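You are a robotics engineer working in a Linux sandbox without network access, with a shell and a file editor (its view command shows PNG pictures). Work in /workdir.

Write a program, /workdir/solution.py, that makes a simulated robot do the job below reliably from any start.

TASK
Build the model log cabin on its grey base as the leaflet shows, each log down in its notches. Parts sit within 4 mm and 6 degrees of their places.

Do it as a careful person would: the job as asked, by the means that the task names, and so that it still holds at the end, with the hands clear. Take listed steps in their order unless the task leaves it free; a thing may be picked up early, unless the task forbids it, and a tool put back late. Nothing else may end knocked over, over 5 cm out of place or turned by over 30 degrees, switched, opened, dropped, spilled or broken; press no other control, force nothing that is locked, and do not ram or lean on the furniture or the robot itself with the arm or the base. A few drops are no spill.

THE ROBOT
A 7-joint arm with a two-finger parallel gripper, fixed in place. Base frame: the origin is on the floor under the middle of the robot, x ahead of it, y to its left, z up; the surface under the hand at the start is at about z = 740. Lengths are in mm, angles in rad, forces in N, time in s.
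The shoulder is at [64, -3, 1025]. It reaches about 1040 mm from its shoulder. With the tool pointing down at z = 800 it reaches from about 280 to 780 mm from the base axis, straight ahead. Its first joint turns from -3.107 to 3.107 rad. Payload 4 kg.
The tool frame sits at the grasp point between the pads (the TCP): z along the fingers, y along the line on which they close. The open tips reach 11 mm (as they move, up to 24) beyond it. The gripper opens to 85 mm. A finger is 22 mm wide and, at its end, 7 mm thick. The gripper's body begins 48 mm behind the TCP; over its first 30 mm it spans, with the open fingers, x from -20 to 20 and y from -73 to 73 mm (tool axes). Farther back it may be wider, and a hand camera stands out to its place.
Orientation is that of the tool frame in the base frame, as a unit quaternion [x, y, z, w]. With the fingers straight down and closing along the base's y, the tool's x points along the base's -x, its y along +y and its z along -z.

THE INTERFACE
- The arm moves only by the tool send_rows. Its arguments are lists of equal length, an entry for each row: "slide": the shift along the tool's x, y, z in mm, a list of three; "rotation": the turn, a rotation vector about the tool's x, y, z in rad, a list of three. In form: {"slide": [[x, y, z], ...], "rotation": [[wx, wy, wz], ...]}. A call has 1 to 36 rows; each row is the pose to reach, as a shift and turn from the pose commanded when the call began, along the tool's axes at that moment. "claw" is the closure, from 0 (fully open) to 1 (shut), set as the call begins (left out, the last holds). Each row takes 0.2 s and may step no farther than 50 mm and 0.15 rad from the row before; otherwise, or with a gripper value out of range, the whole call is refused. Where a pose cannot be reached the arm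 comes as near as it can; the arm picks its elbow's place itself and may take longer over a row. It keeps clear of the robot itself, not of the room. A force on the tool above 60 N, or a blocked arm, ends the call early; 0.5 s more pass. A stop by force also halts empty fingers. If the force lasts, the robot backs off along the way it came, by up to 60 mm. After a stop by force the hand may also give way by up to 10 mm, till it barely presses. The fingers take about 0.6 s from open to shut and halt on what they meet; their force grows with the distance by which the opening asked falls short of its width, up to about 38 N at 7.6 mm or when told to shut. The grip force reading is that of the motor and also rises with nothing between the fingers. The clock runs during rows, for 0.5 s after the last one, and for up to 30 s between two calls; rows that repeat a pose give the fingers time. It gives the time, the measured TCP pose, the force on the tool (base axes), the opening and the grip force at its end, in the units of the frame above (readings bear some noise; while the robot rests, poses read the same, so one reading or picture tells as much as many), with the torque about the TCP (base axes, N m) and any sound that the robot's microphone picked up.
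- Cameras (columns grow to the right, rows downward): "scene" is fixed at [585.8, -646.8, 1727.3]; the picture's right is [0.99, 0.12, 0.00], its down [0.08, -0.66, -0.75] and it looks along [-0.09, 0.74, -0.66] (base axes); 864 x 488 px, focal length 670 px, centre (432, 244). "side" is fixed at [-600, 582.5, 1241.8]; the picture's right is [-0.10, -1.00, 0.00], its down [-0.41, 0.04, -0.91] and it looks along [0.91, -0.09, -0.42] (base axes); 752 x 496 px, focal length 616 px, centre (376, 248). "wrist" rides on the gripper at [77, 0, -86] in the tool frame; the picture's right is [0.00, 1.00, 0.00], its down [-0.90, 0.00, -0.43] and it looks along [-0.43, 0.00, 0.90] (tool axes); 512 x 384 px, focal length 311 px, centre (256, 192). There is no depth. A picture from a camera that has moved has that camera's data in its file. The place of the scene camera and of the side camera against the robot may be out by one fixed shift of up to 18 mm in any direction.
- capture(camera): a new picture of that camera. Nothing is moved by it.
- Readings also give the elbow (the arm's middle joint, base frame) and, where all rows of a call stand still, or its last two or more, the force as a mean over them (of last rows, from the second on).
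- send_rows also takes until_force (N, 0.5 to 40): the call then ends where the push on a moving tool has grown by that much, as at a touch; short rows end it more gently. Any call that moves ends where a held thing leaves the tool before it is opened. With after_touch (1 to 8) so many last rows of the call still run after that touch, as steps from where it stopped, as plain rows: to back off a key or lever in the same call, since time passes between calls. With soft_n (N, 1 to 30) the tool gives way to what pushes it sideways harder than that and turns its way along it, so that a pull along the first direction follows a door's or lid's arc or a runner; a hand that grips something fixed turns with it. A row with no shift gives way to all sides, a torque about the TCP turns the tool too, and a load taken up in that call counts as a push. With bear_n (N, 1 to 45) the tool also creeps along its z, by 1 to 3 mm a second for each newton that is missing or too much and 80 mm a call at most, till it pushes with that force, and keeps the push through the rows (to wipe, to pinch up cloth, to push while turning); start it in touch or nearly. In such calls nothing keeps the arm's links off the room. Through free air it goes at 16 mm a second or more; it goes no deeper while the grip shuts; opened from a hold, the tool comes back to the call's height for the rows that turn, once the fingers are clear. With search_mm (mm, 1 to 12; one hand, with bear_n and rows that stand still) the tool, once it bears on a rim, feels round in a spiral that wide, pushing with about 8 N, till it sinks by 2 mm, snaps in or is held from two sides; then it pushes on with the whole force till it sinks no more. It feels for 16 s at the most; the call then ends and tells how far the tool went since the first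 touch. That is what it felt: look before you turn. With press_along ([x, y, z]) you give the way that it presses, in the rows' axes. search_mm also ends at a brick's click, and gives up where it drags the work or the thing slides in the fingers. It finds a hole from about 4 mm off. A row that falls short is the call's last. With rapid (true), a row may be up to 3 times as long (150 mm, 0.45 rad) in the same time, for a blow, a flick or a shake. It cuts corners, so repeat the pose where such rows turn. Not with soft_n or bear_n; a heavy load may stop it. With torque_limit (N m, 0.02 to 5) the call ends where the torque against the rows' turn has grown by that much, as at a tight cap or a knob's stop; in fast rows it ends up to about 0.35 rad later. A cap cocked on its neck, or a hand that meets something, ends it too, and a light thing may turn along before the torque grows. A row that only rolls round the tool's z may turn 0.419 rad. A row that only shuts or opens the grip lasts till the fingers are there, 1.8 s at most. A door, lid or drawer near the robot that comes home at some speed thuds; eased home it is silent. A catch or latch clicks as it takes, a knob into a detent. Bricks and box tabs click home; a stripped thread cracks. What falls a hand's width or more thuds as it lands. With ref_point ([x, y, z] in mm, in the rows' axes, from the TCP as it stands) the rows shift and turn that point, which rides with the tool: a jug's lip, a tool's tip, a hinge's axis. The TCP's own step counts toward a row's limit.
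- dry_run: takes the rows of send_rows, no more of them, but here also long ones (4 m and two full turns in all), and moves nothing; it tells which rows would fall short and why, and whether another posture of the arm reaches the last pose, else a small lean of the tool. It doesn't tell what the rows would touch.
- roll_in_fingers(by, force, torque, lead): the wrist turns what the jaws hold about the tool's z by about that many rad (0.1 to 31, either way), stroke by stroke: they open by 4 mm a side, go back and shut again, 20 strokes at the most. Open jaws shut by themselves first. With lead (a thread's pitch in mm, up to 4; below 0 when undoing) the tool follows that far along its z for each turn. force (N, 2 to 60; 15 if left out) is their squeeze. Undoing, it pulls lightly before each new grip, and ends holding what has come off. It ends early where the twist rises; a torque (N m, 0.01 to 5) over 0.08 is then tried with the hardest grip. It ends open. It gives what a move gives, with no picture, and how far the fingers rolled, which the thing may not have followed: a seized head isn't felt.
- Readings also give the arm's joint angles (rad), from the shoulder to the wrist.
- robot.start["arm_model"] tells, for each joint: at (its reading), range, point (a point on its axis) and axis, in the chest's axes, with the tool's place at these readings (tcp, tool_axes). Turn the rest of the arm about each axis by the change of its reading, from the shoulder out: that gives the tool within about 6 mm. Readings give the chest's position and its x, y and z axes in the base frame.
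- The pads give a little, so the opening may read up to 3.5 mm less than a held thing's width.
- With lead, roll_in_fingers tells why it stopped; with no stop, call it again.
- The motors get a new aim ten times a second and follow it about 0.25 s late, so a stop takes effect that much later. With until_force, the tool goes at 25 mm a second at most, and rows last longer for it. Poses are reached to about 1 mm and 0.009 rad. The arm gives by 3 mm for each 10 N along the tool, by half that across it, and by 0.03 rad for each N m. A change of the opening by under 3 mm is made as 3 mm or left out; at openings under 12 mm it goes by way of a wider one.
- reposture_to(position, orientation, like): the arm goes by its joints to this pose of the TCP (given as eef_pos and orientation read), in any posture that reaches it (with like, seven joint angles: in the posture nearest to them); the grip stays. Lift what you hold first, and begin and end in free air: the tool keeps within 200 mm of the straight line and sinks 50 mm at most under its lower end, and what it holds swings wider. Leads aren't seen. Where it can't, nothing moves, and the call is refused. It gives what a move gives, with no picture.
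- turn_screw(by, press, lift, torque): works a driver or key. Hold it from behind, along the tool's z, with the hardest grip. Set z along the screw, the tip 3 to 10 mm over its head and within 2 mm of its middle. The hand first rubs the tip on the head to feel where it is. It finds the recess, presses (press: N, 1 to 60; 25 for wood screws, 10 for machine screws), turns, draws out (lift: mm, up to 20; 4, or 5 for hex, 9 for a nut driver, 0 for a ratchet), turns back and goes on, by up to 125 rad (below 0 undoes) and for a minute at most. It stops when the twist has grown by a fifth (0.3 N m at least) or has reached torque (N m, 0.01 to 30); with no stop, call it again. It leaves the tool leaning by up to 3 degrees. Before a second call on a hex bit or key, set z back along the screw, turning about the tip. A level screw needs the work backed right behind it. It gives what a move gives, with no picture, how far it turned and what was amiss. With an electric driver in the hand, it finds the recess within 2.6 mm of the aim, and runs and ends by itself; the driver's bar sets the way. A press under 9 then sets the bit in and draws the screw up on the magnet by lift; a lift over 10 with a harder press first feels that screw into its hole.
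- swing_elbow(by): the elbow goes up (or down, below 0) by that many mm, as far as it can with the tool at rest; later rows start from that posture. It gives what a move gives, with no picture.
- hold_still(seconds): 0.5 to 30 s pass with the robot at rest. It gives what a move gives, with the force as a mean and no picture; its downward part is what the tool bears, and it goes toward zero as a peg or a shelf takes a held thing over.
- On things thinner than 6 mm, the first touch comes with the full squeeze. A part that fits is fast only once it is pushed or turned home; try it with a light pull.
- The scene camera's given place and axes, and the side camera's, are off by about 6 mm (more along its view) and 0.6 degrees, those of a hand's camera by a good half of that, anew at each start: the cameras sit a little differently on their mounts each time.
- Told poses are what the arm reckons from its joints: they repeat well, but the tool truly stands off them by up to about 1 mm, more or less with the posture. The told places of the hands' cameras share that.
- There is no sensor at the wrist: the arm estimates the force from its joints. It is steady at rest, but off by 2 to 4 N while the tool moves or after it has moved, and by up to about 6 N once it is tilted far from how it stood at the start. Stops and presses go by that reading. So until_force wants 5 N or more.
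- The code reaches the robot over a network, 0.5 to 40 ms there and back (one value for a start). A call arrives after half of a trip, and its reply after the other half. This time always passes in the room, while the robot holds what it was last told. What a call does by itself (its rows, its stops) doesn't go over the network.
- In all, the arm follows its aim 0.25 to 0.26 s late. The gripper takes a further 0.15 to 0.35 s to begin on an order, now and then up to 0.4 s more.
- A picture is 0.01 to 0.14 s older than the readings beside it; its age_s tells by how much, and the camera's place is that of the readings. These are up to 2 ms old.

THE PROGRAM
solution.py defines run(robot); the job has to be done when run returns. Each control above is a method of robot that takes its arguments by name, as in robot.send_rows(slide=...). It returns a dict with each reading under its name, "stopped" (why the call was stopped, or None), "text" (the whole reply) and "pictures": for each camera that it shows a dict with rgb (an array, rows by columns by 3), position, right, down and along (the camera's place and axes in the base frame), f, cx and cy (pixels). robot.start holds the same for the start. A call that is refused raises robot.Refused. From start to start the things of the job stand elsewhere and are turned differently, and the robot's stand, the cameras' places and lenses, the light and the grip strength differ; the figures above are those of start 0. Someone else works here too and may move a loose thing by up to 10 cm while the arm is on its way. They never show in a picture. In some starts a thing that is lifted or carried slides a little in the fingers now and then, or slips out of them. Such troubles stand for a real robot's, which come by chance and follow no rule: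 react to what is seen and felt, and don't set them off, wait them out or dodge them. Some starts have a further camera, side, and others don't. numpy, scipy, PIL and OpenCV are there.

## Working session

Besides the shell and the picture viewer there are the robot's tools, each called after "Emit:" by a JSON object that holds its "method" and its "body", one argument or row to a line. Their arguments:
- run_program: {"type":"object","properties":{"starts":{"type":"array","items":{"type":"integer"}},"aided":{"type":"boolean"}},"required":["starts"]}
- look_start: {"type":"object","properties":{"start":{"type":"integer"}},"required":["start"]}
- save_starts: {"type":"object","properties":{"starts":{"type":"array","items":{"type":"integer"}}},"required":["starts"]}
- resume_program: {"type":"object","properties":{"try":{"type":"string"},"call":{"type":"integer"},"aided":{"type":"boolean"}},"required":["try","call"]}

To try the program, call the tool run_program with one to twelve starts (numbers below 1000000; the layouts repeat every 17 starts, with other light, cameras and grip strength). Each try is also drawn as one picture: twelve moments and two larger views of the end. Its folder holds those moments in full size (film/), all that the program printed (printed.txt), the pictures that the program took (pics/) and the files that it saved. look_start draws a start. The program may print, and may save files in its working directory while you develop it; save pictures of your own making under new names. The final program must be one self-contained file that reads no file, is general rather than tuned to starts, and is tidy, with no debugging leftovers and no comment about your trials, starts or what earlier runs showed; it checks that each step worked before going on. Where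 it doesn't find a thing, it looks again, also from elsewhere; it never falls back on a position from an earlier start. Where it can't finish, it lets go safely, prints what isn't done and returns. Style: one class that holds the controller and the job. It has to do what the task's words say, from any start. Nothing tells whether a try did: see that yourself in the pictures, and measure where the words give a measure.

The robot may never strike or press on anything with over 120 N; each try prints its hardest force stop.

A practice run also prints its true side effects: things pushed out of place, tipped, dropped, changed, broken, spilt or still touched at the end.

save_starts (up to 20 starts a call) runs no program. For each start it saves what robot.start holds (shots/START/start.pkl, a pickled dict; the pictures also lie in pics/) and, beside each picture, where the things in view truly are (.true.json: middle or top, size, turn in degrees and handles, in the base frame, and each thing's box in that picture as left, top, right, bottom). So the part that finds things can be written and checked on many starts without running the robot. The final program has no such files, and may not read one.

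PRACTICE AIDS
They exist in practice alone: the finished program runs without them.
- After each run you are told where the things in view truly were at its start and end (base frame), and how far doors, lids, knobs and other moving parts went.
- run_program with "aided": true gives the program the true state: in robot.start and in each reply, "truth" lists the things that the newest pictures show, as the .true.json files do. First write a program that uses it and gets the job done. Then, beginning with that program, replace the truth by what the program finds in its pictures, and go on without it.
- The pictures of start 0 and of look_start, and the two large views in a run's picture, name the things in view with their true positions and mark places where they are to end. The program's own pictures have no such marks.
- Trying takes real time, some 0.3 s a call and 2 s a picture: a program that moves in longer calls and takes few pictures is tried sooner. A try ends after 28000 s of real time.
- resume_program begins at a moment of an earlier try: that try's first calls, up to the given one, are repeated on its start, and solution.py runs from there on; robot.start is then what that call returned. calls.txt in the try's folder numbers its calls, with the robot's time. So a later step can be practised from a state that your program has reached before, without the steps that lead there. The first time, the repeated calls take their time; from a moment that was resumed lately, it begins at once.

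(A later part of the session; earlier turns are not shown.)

View /workdir/tmp/g0.png

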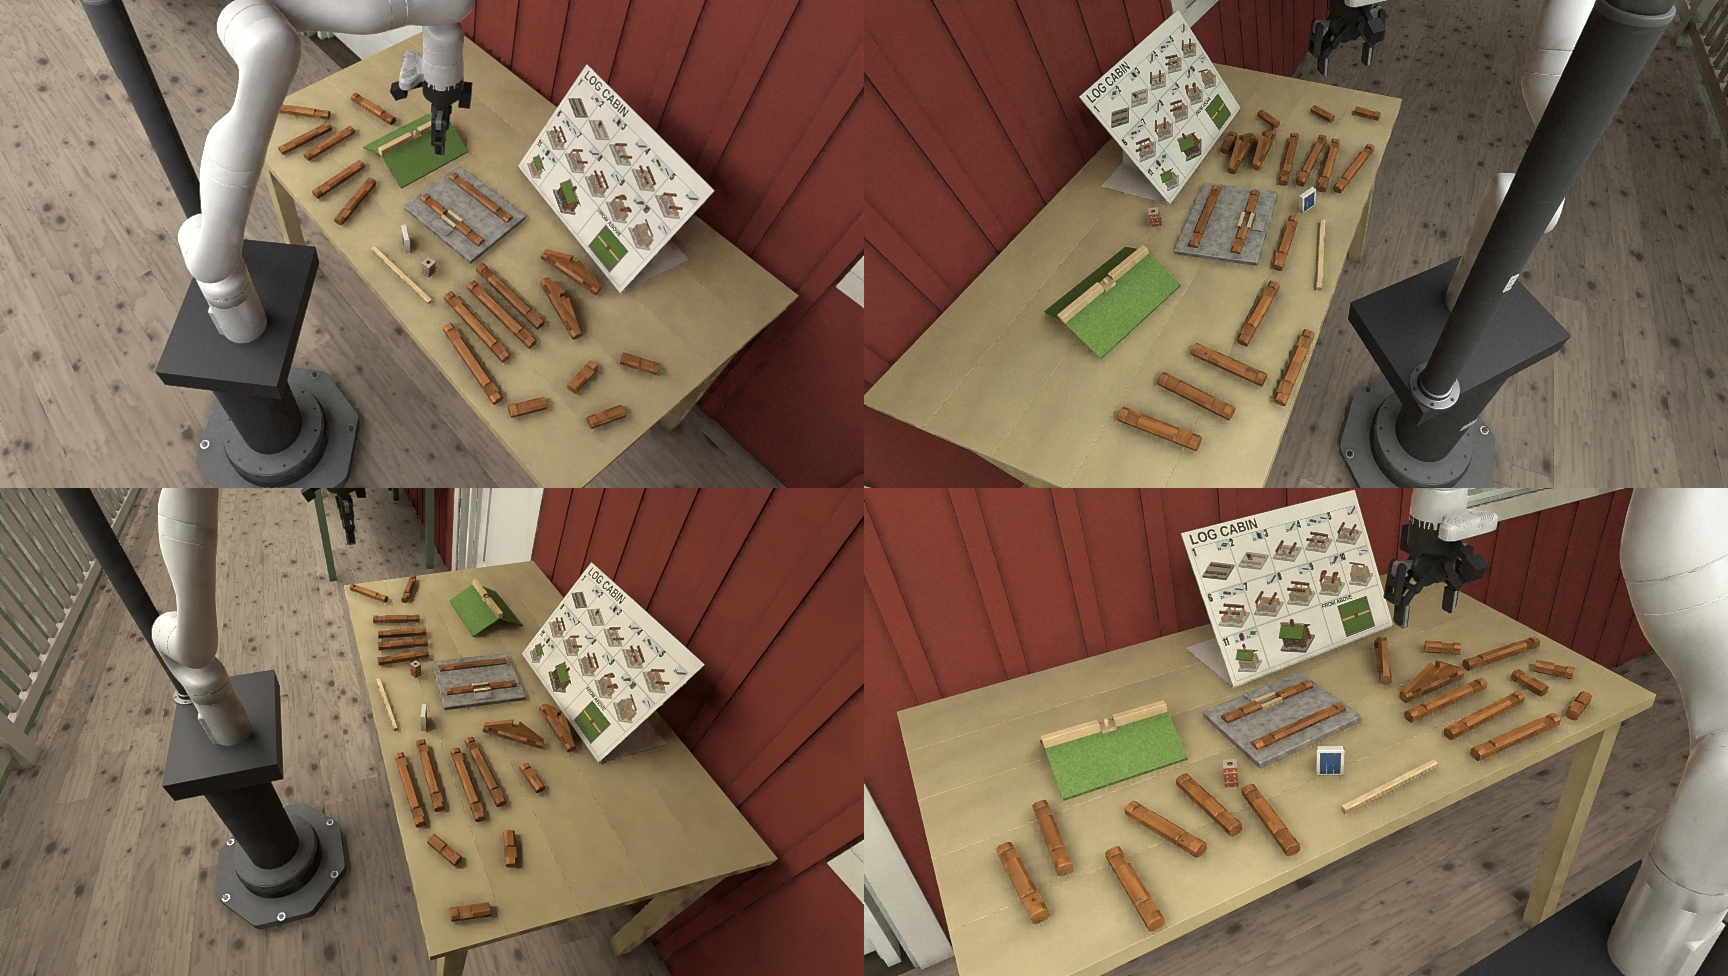

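View /workdir/tmp/g1.png

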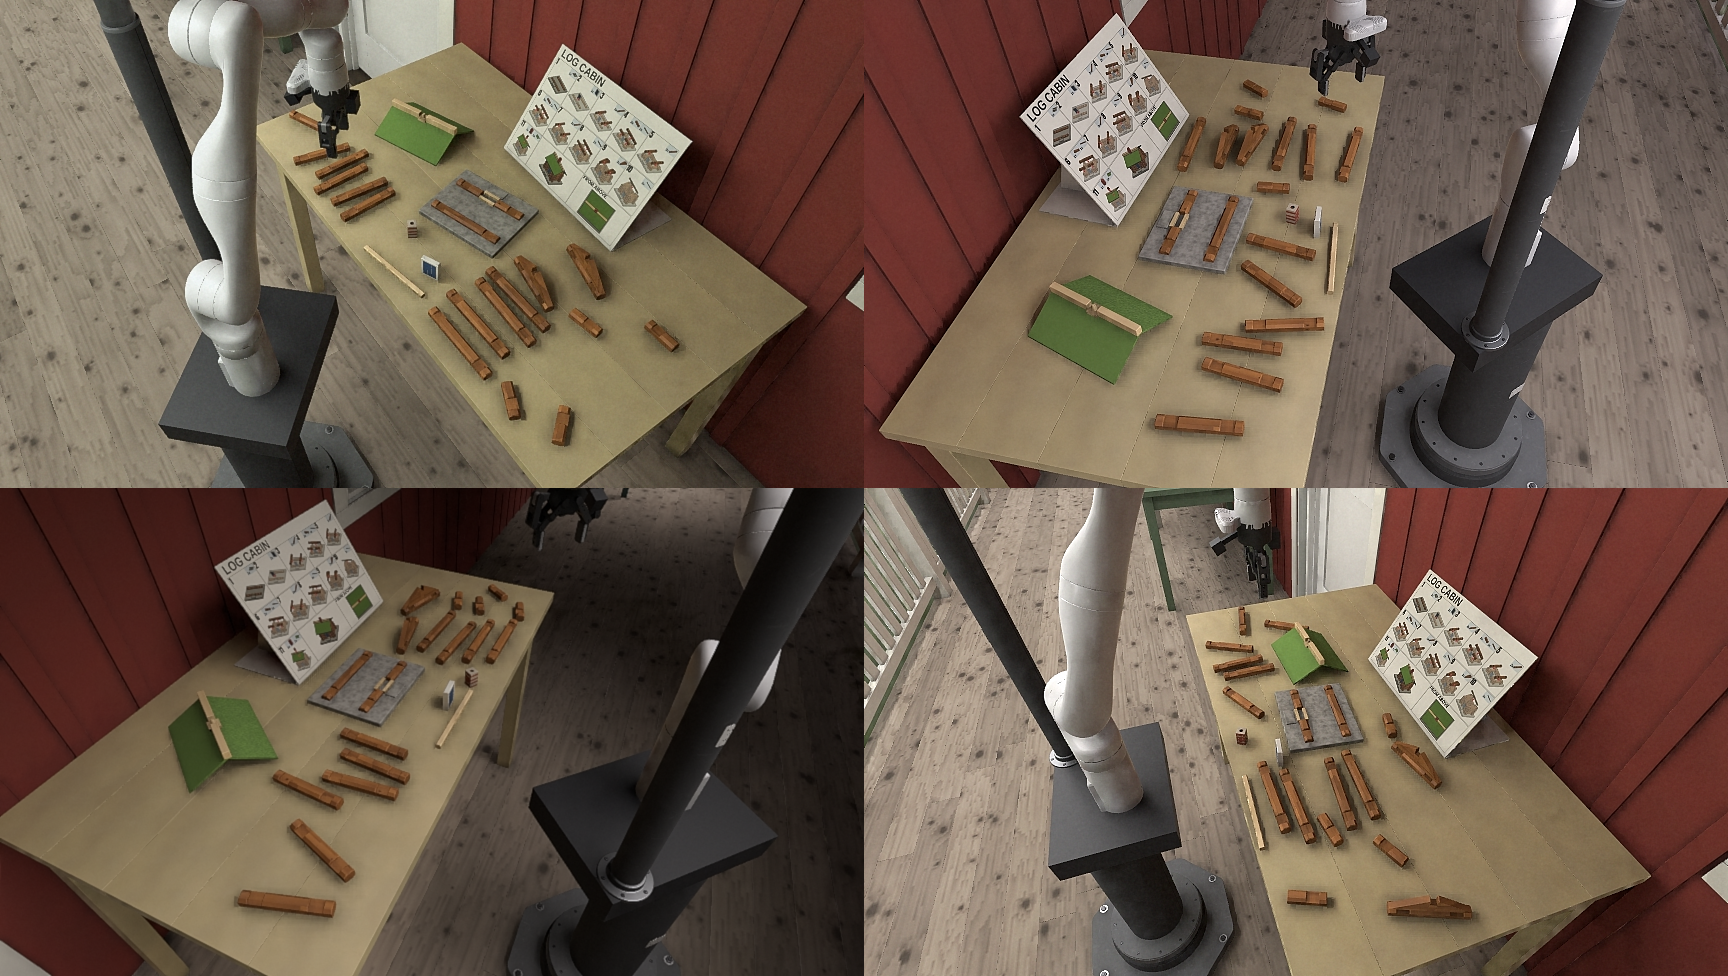

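View /workdir/tmp/g2.png

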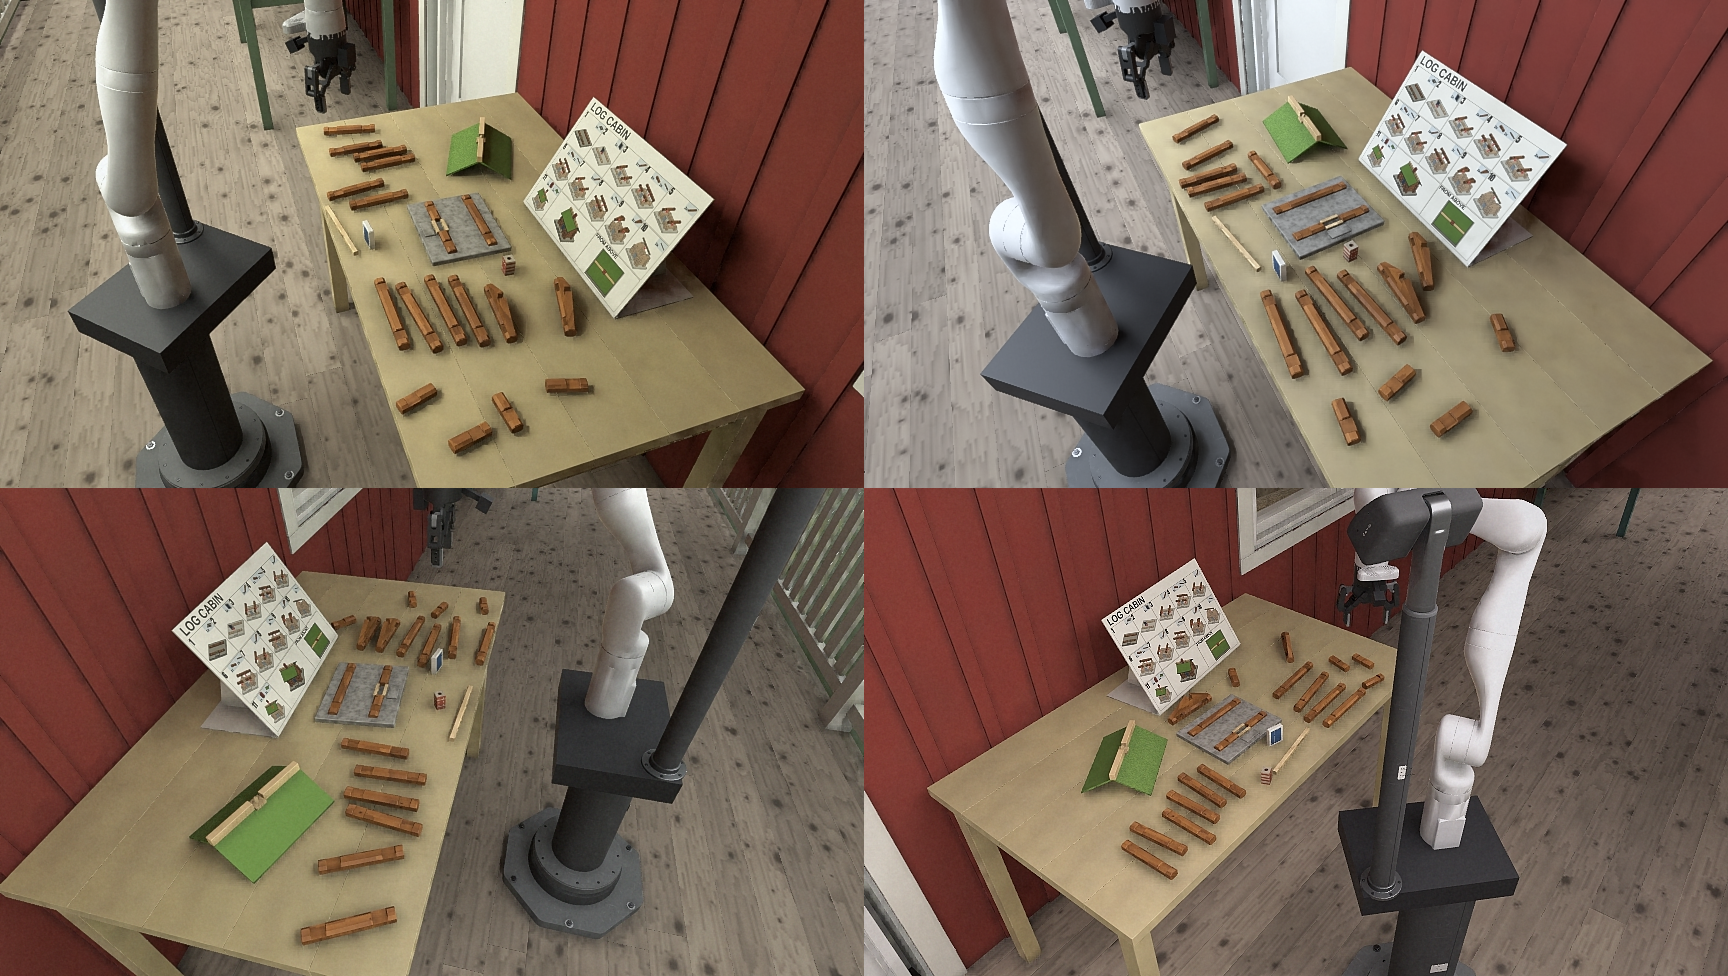

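View /workdir/tmp/g3.png

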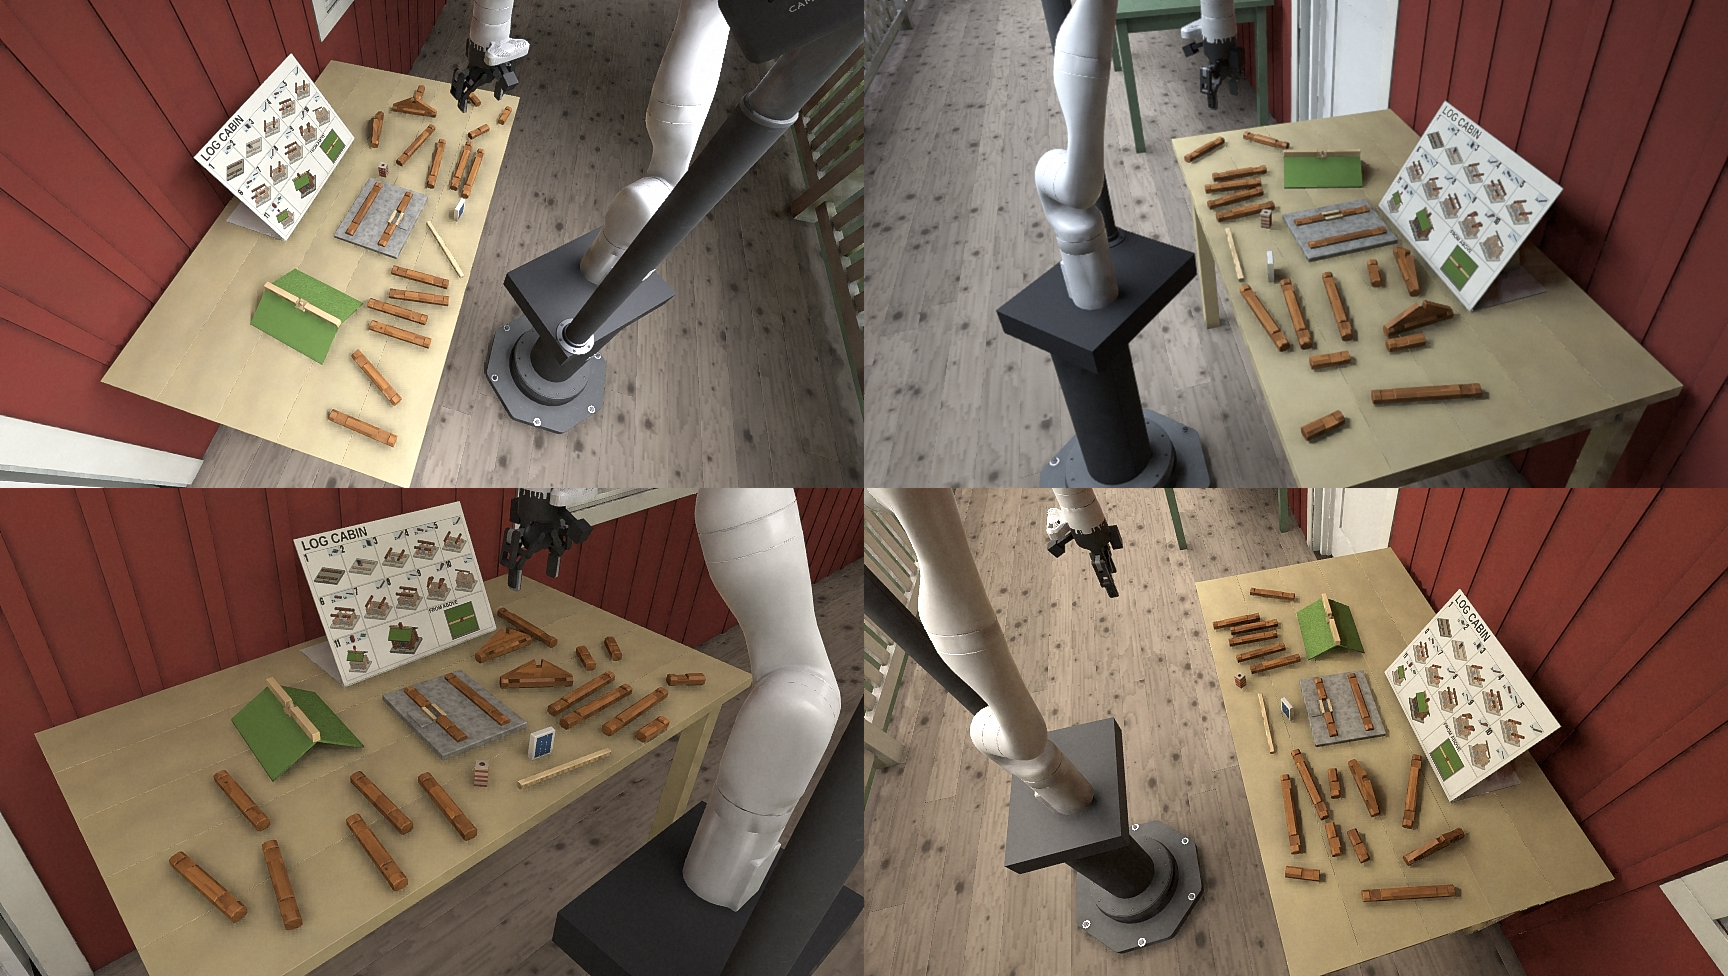

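```bash
cd /workdir; python3 - <<'E'
import json,pickle,collections,numpy as np
for i in range(17):
    th={}
    for c in ('scene','side','wrist'):
        try: t=json.load(open(f'/workdir/shots/{i}/pics/000_{c}.true.json'))['things']
        except: continue
        for x in t: th[(x['name'],tuple(x['centre']))]=x
    P=np.array([x['centre'] for x in th.values()])
    r=np.hypot(P[:,0]-60,P[:,1]); a=np.degrees(np.arctan2(P[:,1],P[:,0]-60))
    print(i,r.min().round(),r.max().round(),a.min().round(),a.max().round(), set(x['tilt'] for x in th.values()), set(x['foot_top_z'][0] for x in th.values()))
E
```

```text
0 444.0 822.0 6.0 92.0 {0} {740.0}
1 393.0 821.0 -11.0 93.0 {0} {740.0}
2 381.0 745.0 -13.0 88.0 {0} {740.0}
3 477.0 770.0 -52.0 51.0 {0} {740.0}
4 433.0 809.0 -42.0 50.0 {0} {740.0}
5 410.0 824.0 -1.0 99.0 {0} {740.0}
6 395.0 809.0 -1.0 90.0 {0} {740.0}
7 470.0 786.0 -5.0 87.0 {0} {740.0}
8 339.0 765.0 -48.0 55.0 {0} {740.0}
9 442.0 833.0 -3.0 91.0 {0} {740.0}
10 355.0 772.0 -3.0 99.0 {0} {740.0}
11 370.0 770.0 -48.0 58.0 {0} {740.0}
12 499.0 794.0 1.0 89.0 {0} {740.0}
13 397.0 839.0 -10.0 95.0 {0} {740.0}
14 362.0 761.0 -9.0 103.0 {0} {740.0}
15 343.0 768.0 -53.0 53.0 {0} {740.0}
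16 522.0 857.0 -35.0 44.0 {0} {740.0}
```

```bash
cd /workdir; python3 - <<'E'
import pickle,numpy as np
d=pickle.load(open('shots/0/start.pkl','rb'))
def ray(c,u,v):
    r=c['along']+c['right']*(u-c['cx'])/c['f']+c['down']*(v-c['cy'])/c['f']; return c['position'],r/np.linalg.norm(r)
def hit(c,u,v,z):
    o,r=ray(c,u,v); return o+r*(z-o[2])/r[2]
def tri(*rs):
    A=sum(np.eye(3)-np.outer(r,r) for o,r in rs); b=sum((np.eye(3)-np.outer(r,r))@o for o,r in rs); return np.linalg.solve(A,b)
s=d['pictures']['scene']; t=d['pictures']['side']
print(hit(s,478,179,740),hit(s,614,270,740))
print(tri(ray(s,530,62),ray(t,202,99)),tri(ray(s,687,138),ray(t,345,74)))
print('roof',tri(ray(s,416,120),ray(t,154,258)))
print('chim',tri(ray(s,380,170),ray(t,282,284)))
print('gab',hit(s,562,265,750),hit(s,518,299,750))
print('beam',hit(s,353,234,750),hit(s,369,294,750))
for u,v in [(213,147),(428,68),(802,293)]: print(hit(s,u,v,740))
E
```

```text
[531.90255997 715.92500977 740.        ] [842.8323194  424.16002545 740.        ]
[ 632.52561111  804.91034635 1011.75447792] [ 939.37643156  514.6827669  1010.22883791]
roof [354.84745416 862.92425711 804.12298594]
chim [294.01392078 654.35083529 780.84184437]
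gab [731.85442432 415.29453141 750.        ] [641.93803679 303.69960075 750.        ]
beam [270.14687058 459.63073623 750.        ] [341.71203932 280.46965876 750.        ]
[-176.62578394  772.78343231  740.        ]
[ 332.30164492 1289.00805395  740.        ]
[1220.27371216  402.38885152  740.        ]
```

```bash
mkdir -p /workdir/dev; cd /workdir; cat > solution.py <<'E'
import numpy as np, pickle, time
from scipy.spatial.transform import Rotation as Rot
CAM=np.array([77.,0,-86]); CA=np.array([-0.4308,0,0.9024]); CR=np.array([0,1.,0]); CD=np.cross(CA,CR)
class X:
    def __init__(s,r): s.r=r; s.o=r.start; s.shots=[]
    def pose(s): return np.array(s.o['eef_pos']),Rot.from_quat(s.o['orientation']).as_matrix()
    def move(s,p,R,**k):
        p0,R0=s.pose()
        d=R0.T@(p-p0); w=Rot.from_matrix(R0.T@R).as_rotvec()
        n=int(max(1,np.ceil(np.linalg.norm(d)/40),np.ceil(np.linalg.norm(w)/0.13)))
        t=np.minimum(np.arange(1,n+3)/n,1)[:,None]
        t0=time.time()
        s.o=s.r.send_rows(slide=(t*d).tolist(),rotation=(t*w).tolist(),**k)
        print('real',round(time.time()-t0,2),'err',(s.pose()[0]-p).round(2),s.o['stopped'],list(s.o['pictures']),s.o['t'],s.o['joint angles'])
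    def look(s,name,tgt,az,el,dist,roll=0):
        az,el=np.radians([az,el])
        a=np.array([np.cos(az)*np.cos(el),np.sin(az)*np.cos(el),-np.sin(el)])
        r=np.array([-np.sin(az),np.cos(az),0]); d=np.cross(a,r)
        C=np.column_stack([r,d,a])@Rot.from_euler('z',roll,degrees=True).as_matrix()
        R=C@np.column_stack([CR,CD,CA]).T
        p=np.array(tgt)-dist*a-R@CAM
        s.move(p,R)
        t0=time.time()
        o=s.r.capture(camera='wrist'); print(name,'cap',time.time()-t0, p.round())
        s.shots.append((name,o['pictures']['wrist'],o.get('eef_pos'),o.get('orientation')))
def run(robot):
    x=X(robot)
    print(robot.start.get('truth'))
    c=np.array([735,615,876.]);rt=np.array([.73,-.685,0]);up=np.array([.331,.295,.897])
    x.look('leaf',c,47,30,330)
    print(x.o['text'])
    for i,(a,b) in enumerate([(-120,70),(0,70),(120,70),(120,-10),(0,-10),(-120,-10),(-100,-80),(60,-80)]):
        x.look(f'leaf{i}',c+a*rt+b*up,47,30,170)
    x.look('up',[448,519,752],45,65,330)
    x.look('base',[448,519,752],45,70,240)
    x.look('base2',[448,519,752],45,88,240)
    x.look('base3',[420,490,752],45,45,200)
    x.look('door',[336,424,767],45,50,180)
    x.look('chim',[294,654,760],70,50,190)
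    x.look('roof',[355,863,790],70,50,260)
    x.look('roof2',[355,863,790],110,45,230)
    x.look('up',[448,519,752],45,65,330)
    x.look('gab',[642,304,760],30,50,210)
    x.look('short',[566,262,750],30,60,180)
    pickle.dump(x.shots,open('shots.pkl','wb'))
E
```

```text
(no output)
```

Emit:
{"method": "run_program", "body": {
  "starts": [0],
  "aided": true
}}

```text
start 0: the program ran to its end; ended at 38 s after 40 calls; force stops 0; side effects: none; picture: runs/002_start0/film.png
truly, at the start (base frame, mm): cabin base middle [448.0, 519.0, 752.0], turned -45.0 degrees; cabin door middle [336.0, 424.0, 767.0], turned -39.0 degrees; cross log middle [216.0, 511.0, 751.0], turned -135.0 degrees; cross log middle [206.0, 590.0, 751.0], turned 42.0 degrees; long log middle [454.0, 205.0, 751.0], turned 125.0 degrees; short log middle [781.0, 212.0, 751.0], turned -148.0 degrees; short log middle [566.0, 262.0, 751.0], turned -11.0 degrees; cross log middle [120.0, 590.0, 751.0], turned -140.0 degrees; cross log middle [83.0, 635.0, 751.0], turned 44.0 degrees; long log middle [494.0, 251.0, 751.0], turned -44.0 degrees; short log middle [548.0, 118.0, 751.0], turned -136.0 degrees; short log middle [698.0, 160.0, 751.0], turned -76.0 degrees; cross log middle [71.0, 701.0, 751.0], turned 49.0 degrees; cross log middle [32.0, 822.0, 751.0], turned -110.0 degrees; long log middle [624.0, 372.0, 751.0], turned 136.0 degrees; long log middle [725.0, 69.0, 751.0], turned -145.0 degrees
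truly, at the end (base frame, mm): cabin base middle [448.0, 519.0, 752.0], turned -45.0 degrees; cabin door middle [336.0, 424.0, 767.0], turned -39.0 degrees; cross log middle [216.0, 511.0, 751.0], turned -135.0 degrees; cross log middle [206.0, 590.0, 751.0], turned 42.0 degrees; long log middle [454.0, 205.0, 751.0], turned 125.0 degrees; short log middle [781.0, 212.0, 751.0], turned -148.0 degrees; short log middle [566.0, 262.0, 751.0], turned -11.0 degrees; cross log middle [120.0, 590.0, 751.0], turned -140.0 degrees; cross log middle [83.0, 635.0, 751.0], turned 44.0 degrees; long log middle [494.0, 251.0, 751.0], turned -44.0 degrees; short log middle [548.0, 118.0, 751.0], turned -136.0 degrees; short log middle [698.0, 160.0, 751.0], turned -76.0 degrees; cross log middle [71.0, 701.0, 751.0], turned 49.0 degrees; cross log middle [32.0, 822.0, 751.0], turned -110.0 degrees; long log middle [624.0, 372.0, 751.0], turned 136.0 degrees; long log middle [725.0, 69.0, 751.0], turned -145.0 degrees
, 3.06]
leaf1 cap 0.43360114097595215 [734. 610. 996.]
real 0.22 err [-173.95  116.8     3.01] None [] 7.0 [0.799, 1.237, -0.939, 0.112, 0.953, 1.234, 3.068]
leaf2 cap 0.3020594120025635 [822. 528. 996.]
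real 0.52 err [-74.47  68.5   37.17] None [] 9.2 [0.576, 1.34, -1.735, 0.297, 1.695, 1.237, 3.081]
leaf3 cap 0.37152624130249023 [795. 504. 925.]
real 0.3 err [-0.47  0.5   0.07] None [] 10.6 [0.536, 1.391, -1.681, 0.463, 1.71, 1.183, 2.939]
leaf4 cap 0.3386509418487549 [708. 586. 925.]
real 0.33 err [-0.57 -0.4  -0.03] None [] 12.2 [0.705, 1.379, -1.639, 0.454, 1.752, 1.21, 2.777]
leaf5 cap 0.5894453525543213 [620. 669. 925.]
real 0.31 err [ 0.3  -0.05  0.36] None [] 13.6 [0.532, 1.456, -1.604, 0.812, 1.822, 1.157, 2.564]
leaf6 cap 0.3149869441986084 [612. 634. 862.]
real 0.4 err [ 0.5  -0.15  0.16] None [] 15.4 [0.328, 1.478, -1.663, 0.742, 1.742, 1.119, 2.861]
leaf7 cap 0.37374043464660645 [728. 525. 862.]
real 0.53 err [-0.08  0.32  0.31] None [] 18.2 [0.494, 1.159, -1.583, 1.018, 1.213, 1.799, 2.375]
up cap 0.4923272132873535 [403. 474. 964.]
real 0.28 err [ 0.3  -0.5  -0.62] None [] 19.8 [0.616, 1.297, -1.466, 0.738, 1.257, 1.78, 2.559]
base cap 0.31243324279785156 [438. 509. 885.]
real 0.31 err [-18.23 -18.33   1.22] None [] 21.2 [0.887, 1.36, -1.375, 0.093, 1.309, 1.976, 2.93]
base2 cap 0.3180201053619385 [468. 539. 882.]
real 0.54 err [ 0.79 -0.11  0.47] None [] 24.2 [0.286, 1.251, -1.491, 1.723, 1.595, 1.33, 1.888]
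base3 cap 0.4762396812438965 [392. 462. 838.]
real 0.31 err [ 0.59 -0.01  0.22] None [] 25.8 [0.279, 1.208, -1.538, 1.897, 1.485, 1.384, 1.738]
door cap 0.3093907833099365 [322. 410. 841.]
real 0.4 err [-1.18 -0.4   0.16] None [] 27.9 [0.728, 1.337, -1.503, 1.21, 1.489, 1.396, 2.417]
chim cap 0.32737112045288086 [285. 629. 842.]
real 0.42 err [-14.19 -48.02 -23.76] None [] 30.0 [1.223, 1.342, -1.464, 0.077, 1.466, 1.538, 3.067]
roof cap 0.41823673248291016 [331. 796. 925.]
real 0.24 err [-58.59 -56.23   4.16] None [] 31.1 [1.227, 1.351, -1.731, 0.073, 1.73, 1.545, 3.081]
roof2 cap 0.31188058853149414 [376. 805. 897.]
real 0.5 err [-0.18 -0.98 -1.59] None [] 33.9 [0.485, 1.154, -1.571, 1.035, 1.203, 1.782, 2.365]
up cap 0.30707454681396484 [403. 474. 964.]
real 0.51 err [-0.38 -0.43  0.54] None [] 36.5 [-0.115, 1.299, -1.55, 1.419, 1.478, 1.414, 2.346]
gab cap 0.4395334720611572 [608. 285. 857.]
real 0.3 err [-0.35 -0.24  0.23] None [] 37.9 [-0.115, 1.328, -1.527, 1.44, 1.379, 1.506, 2.351]
short cap 0.3026466369628906 [560. 259. 826.]
```

```bash
cd /workdir; ls runs/002_start0 runs/002_start0/*/ | head -80; head -c 1500 runs/002_start0/calls.txt; grep -v "^\[{" runs/002_start0/printed.txt | head -30
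```

```text
runs/002_start0:
calls.txt
film
film.png
pics
printed.txt
shots.pkl
solution.py

runs/002_start0/film/:
00_0s.png
01_6s.png
02_6s.png
03_12s.png
04_18s.png
05_18s.png
06_24s.png
07_24s.png
08_30s.png
09_37s.png
10_37s.png
11_38s.png

runs/002_start0/pics/:
000_scene.json
000_scene.png
000_side.json
000_side.png
000_wrist.json
000_wrist.png
002_wrist.json
002_wrist.png
004_wrist.json
004_wrist.png
007_wrist.json
007_wrist.png
009_wrist.json
009_wrist.png
011_wrist.json
011_wrist.png
013_wrist.json
013_wrist.png
016_wrist.json
016_wrist.png
018_wrist.json
018_wrist.png
020_wrist.json
020_wrist.png
023_wrist.json
023_wrist.png
025_wrist.json
025_wrist.png
027_wrist.json
027_wrist.png
030_wrist.json
030_wrist.png
032_wrist.json
032_wrist.png
034_wrist.json
034_wrist.png
037_wrist.json
037_wrist.png
039_wrist.json
039_wrist.png
041_wrist.json
041_wrist.png
044_wrist.json
044_wrist.png
046_wrist.json
046_wrist.png
1 2.8 s send_rows
2 2.8 s capture
3 4.8 s send_rows
4 4.9 s capture
5 6.2 s send_rows
6 6.2 s capture
7 7.0 s send_rows
8 7.0 s capture
9 9.2 s send_rows
10 9.3 s capture
11 10.6 s send_rows
12 10.7 s capture
13 12.2 s send_rows
14 12.2 s capture
15 13.6 s send_rows
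16 13.6 s capture
17 15.4 s send_rows
18 15.4 s capture
19 18.2 s send_rows
20 18.2 s capture
21 19.8 s send_rows
22 19.8 s capture
23 21.2 s send_rows
24 21.3 s capture
25 24.2 s send_rows
26 24.2 s capture
27 25.8 s send_rows
28 25.8 s capture
29 27.9 s send_rows
30 28.0 s capture
31 30.0 s send_rows
32 30.0 s capture
33 31.1 s send_rows
34 31.2 s capture
35 33.9 s send_rows
36 34.0 s capture
37 36.5 s send_rows
38 36.5 s capture
39 37.9 s send_rows
40 37.9 s capture
real 0.56 err [ 0.22 -0.31  0.2 ] None [] 2.8 [0.45, 0.726, -0.485, 1.157, 0.4, 0.728, 3.016]
leaf cap 0.39498090744018555 [ 617.  488. 1014.]
t: 2.8
eef_pos: [616.8, 487.7, 1013.9]
orientation: [-0.38, 0.876, 0.119, 0.274]
ft_force: [-2.1, -0.4, 0.4]
mean force: [-1.1, -0.1, 0.32]
ft_torque: [0.16, -0.32, -0.2]
opening: 85.0
gripper_force: 0.1
joint angles: [0.45, 0.726, -0.485, 1.157, 0.4, 0.728, 3.016]
elbow: [311.8, 114.9, 1341.0]
joints allow a turn about the tool's z of: [6.283, -0.349]
chest position: [0.1, -0.1, 1024.7]
chest axes: [[1.0, 0.0, 0.0], [0.0, 1.0, 0.0], [0.0, 0.0, 1.0]]
real 0.49 err [ -7.05 -42.1    2.61] None [] 4.8 [0.812, 1.218, -0.668, 0.134, 0.689, 1.22, 3.061]
leaf0 cap 0.31478023529052734 [647. 692. 996.]
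real 0.29 err [-90.85  37.9    3.21] None [] 6.2 [0.806, 1.237, -0.937, 0.113, 0.956, 1.236, 3.06]
leaf1 cap 0.43360114097595215 [734. 610. 996.]
real 0.22 err [-173.95  116.8     3.01] None [] 7.0 [0.799, 1.237, -0.939, 0.112, 0.953, 1.234, 3.068]
leaf2 cap 0.3020594120025635 [822. 528. 996.]
real 0.52 err [-74.47  68.5   37.17] None [] 9.2 [0.576, 1.34, -1.735, 0.297, 1.695, 1.237, 3.081]
leaf3 cap 0.37152624130249023 [795. 504. 925.]
real 0.3 err [-0.47  0.5   0.07] None [] 10.6 [0.536, 1.391, -1.681, 0.463, 1.71, 1.183, 2.939]
leaf4 cap 0.3386509418487549 [708. 586. 925.]
real 0.33 err [-0.57 -0.4  -0.03] None [] 12.2 [0.705, 1.379, -1.639, 0.454, 1.752, 1.21, 2.777]
leaf5 cap 0.5894453525543213 [620. 669. 925.]
real 0.31 err [ 0.3  -0.05  0.36] None [] 13.6 [0.532, 1.456, -1.604, 0.812, 1.822, 1.157, 2.564]
leaf6 cap 0.3149869441986084 [612. 634. 862.]
real 0.4 err [ 0.5  -0.15  0.16] None [] 15.4 [0.328, 1.478, -1.663, 0.742, 1.742, 1.119, 2.861]
```

```bash
cd /workdir; cat > dev/mont.py <<'E'
import cv2,numpy as np
def mont(ims,fn,cols=2,s=1.0,bgr=False):
    ims=[cv2.resize(np.ascontiguousarray(i if bgr else i[...,::-1]),None,fx=s,fy=s,interpolation=cv2.INTER_CUBIC) if s!=1 else np.ascontiguousarray(i if bgr else i[...,::-1]) for i in ims]
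    H=max(i.shape[0] for i in ims);W=max(i.shape[1] for i in ims)
    ims=[cv2.copyMakeBorder(i,0,H-i.shape[0],0,W-i.shape[1],0) for i in ims]
    while len(ims)%cols: ims.append(np.zeros_like(ims[0]))
    cv2.imwrite(fn,np.vstack([np.hstack(ims[i:i+cols]) for i in range(0,len(ims),cols)]))
E
python3 - <<'E'
import sys;sys.path.insert(0,'dev')
from mont import *
import pickle
S=pickle.load(open('runs/002_start0/shots.pkl','rb'))
print([s[0] for s in S])
mont([S[i][1]['rgb'][::-1,::-1] for i in (0,1,2,4)],'tmp/a.png',2,1.8)
mont([S[i][1]['rgb'][::-1,::-1] for i in (5,6,7,8)],'tmp/b.png',2,1.8)
mont([S[i][1]['rgb'][::-1,::-1] for i in (10,11,12,13)],'tmp/c.png',2,1.8)
mont([S[i][1]['rgb'][::-1,::-1] for i in (14,15,18,19)],'tmp/d.png',2,1.8)
E
```

```text
['leaf', 'leaf0', 'leaf1', 'leaf2', 'leaf3', 'leaf4', 'leaf5', 'leaf6', 'leaf7', 'up', 'base', 'base2', 'base3', 'door', 'chim', 'roof', 'roof2', 'up', 'gab', 'short']
```

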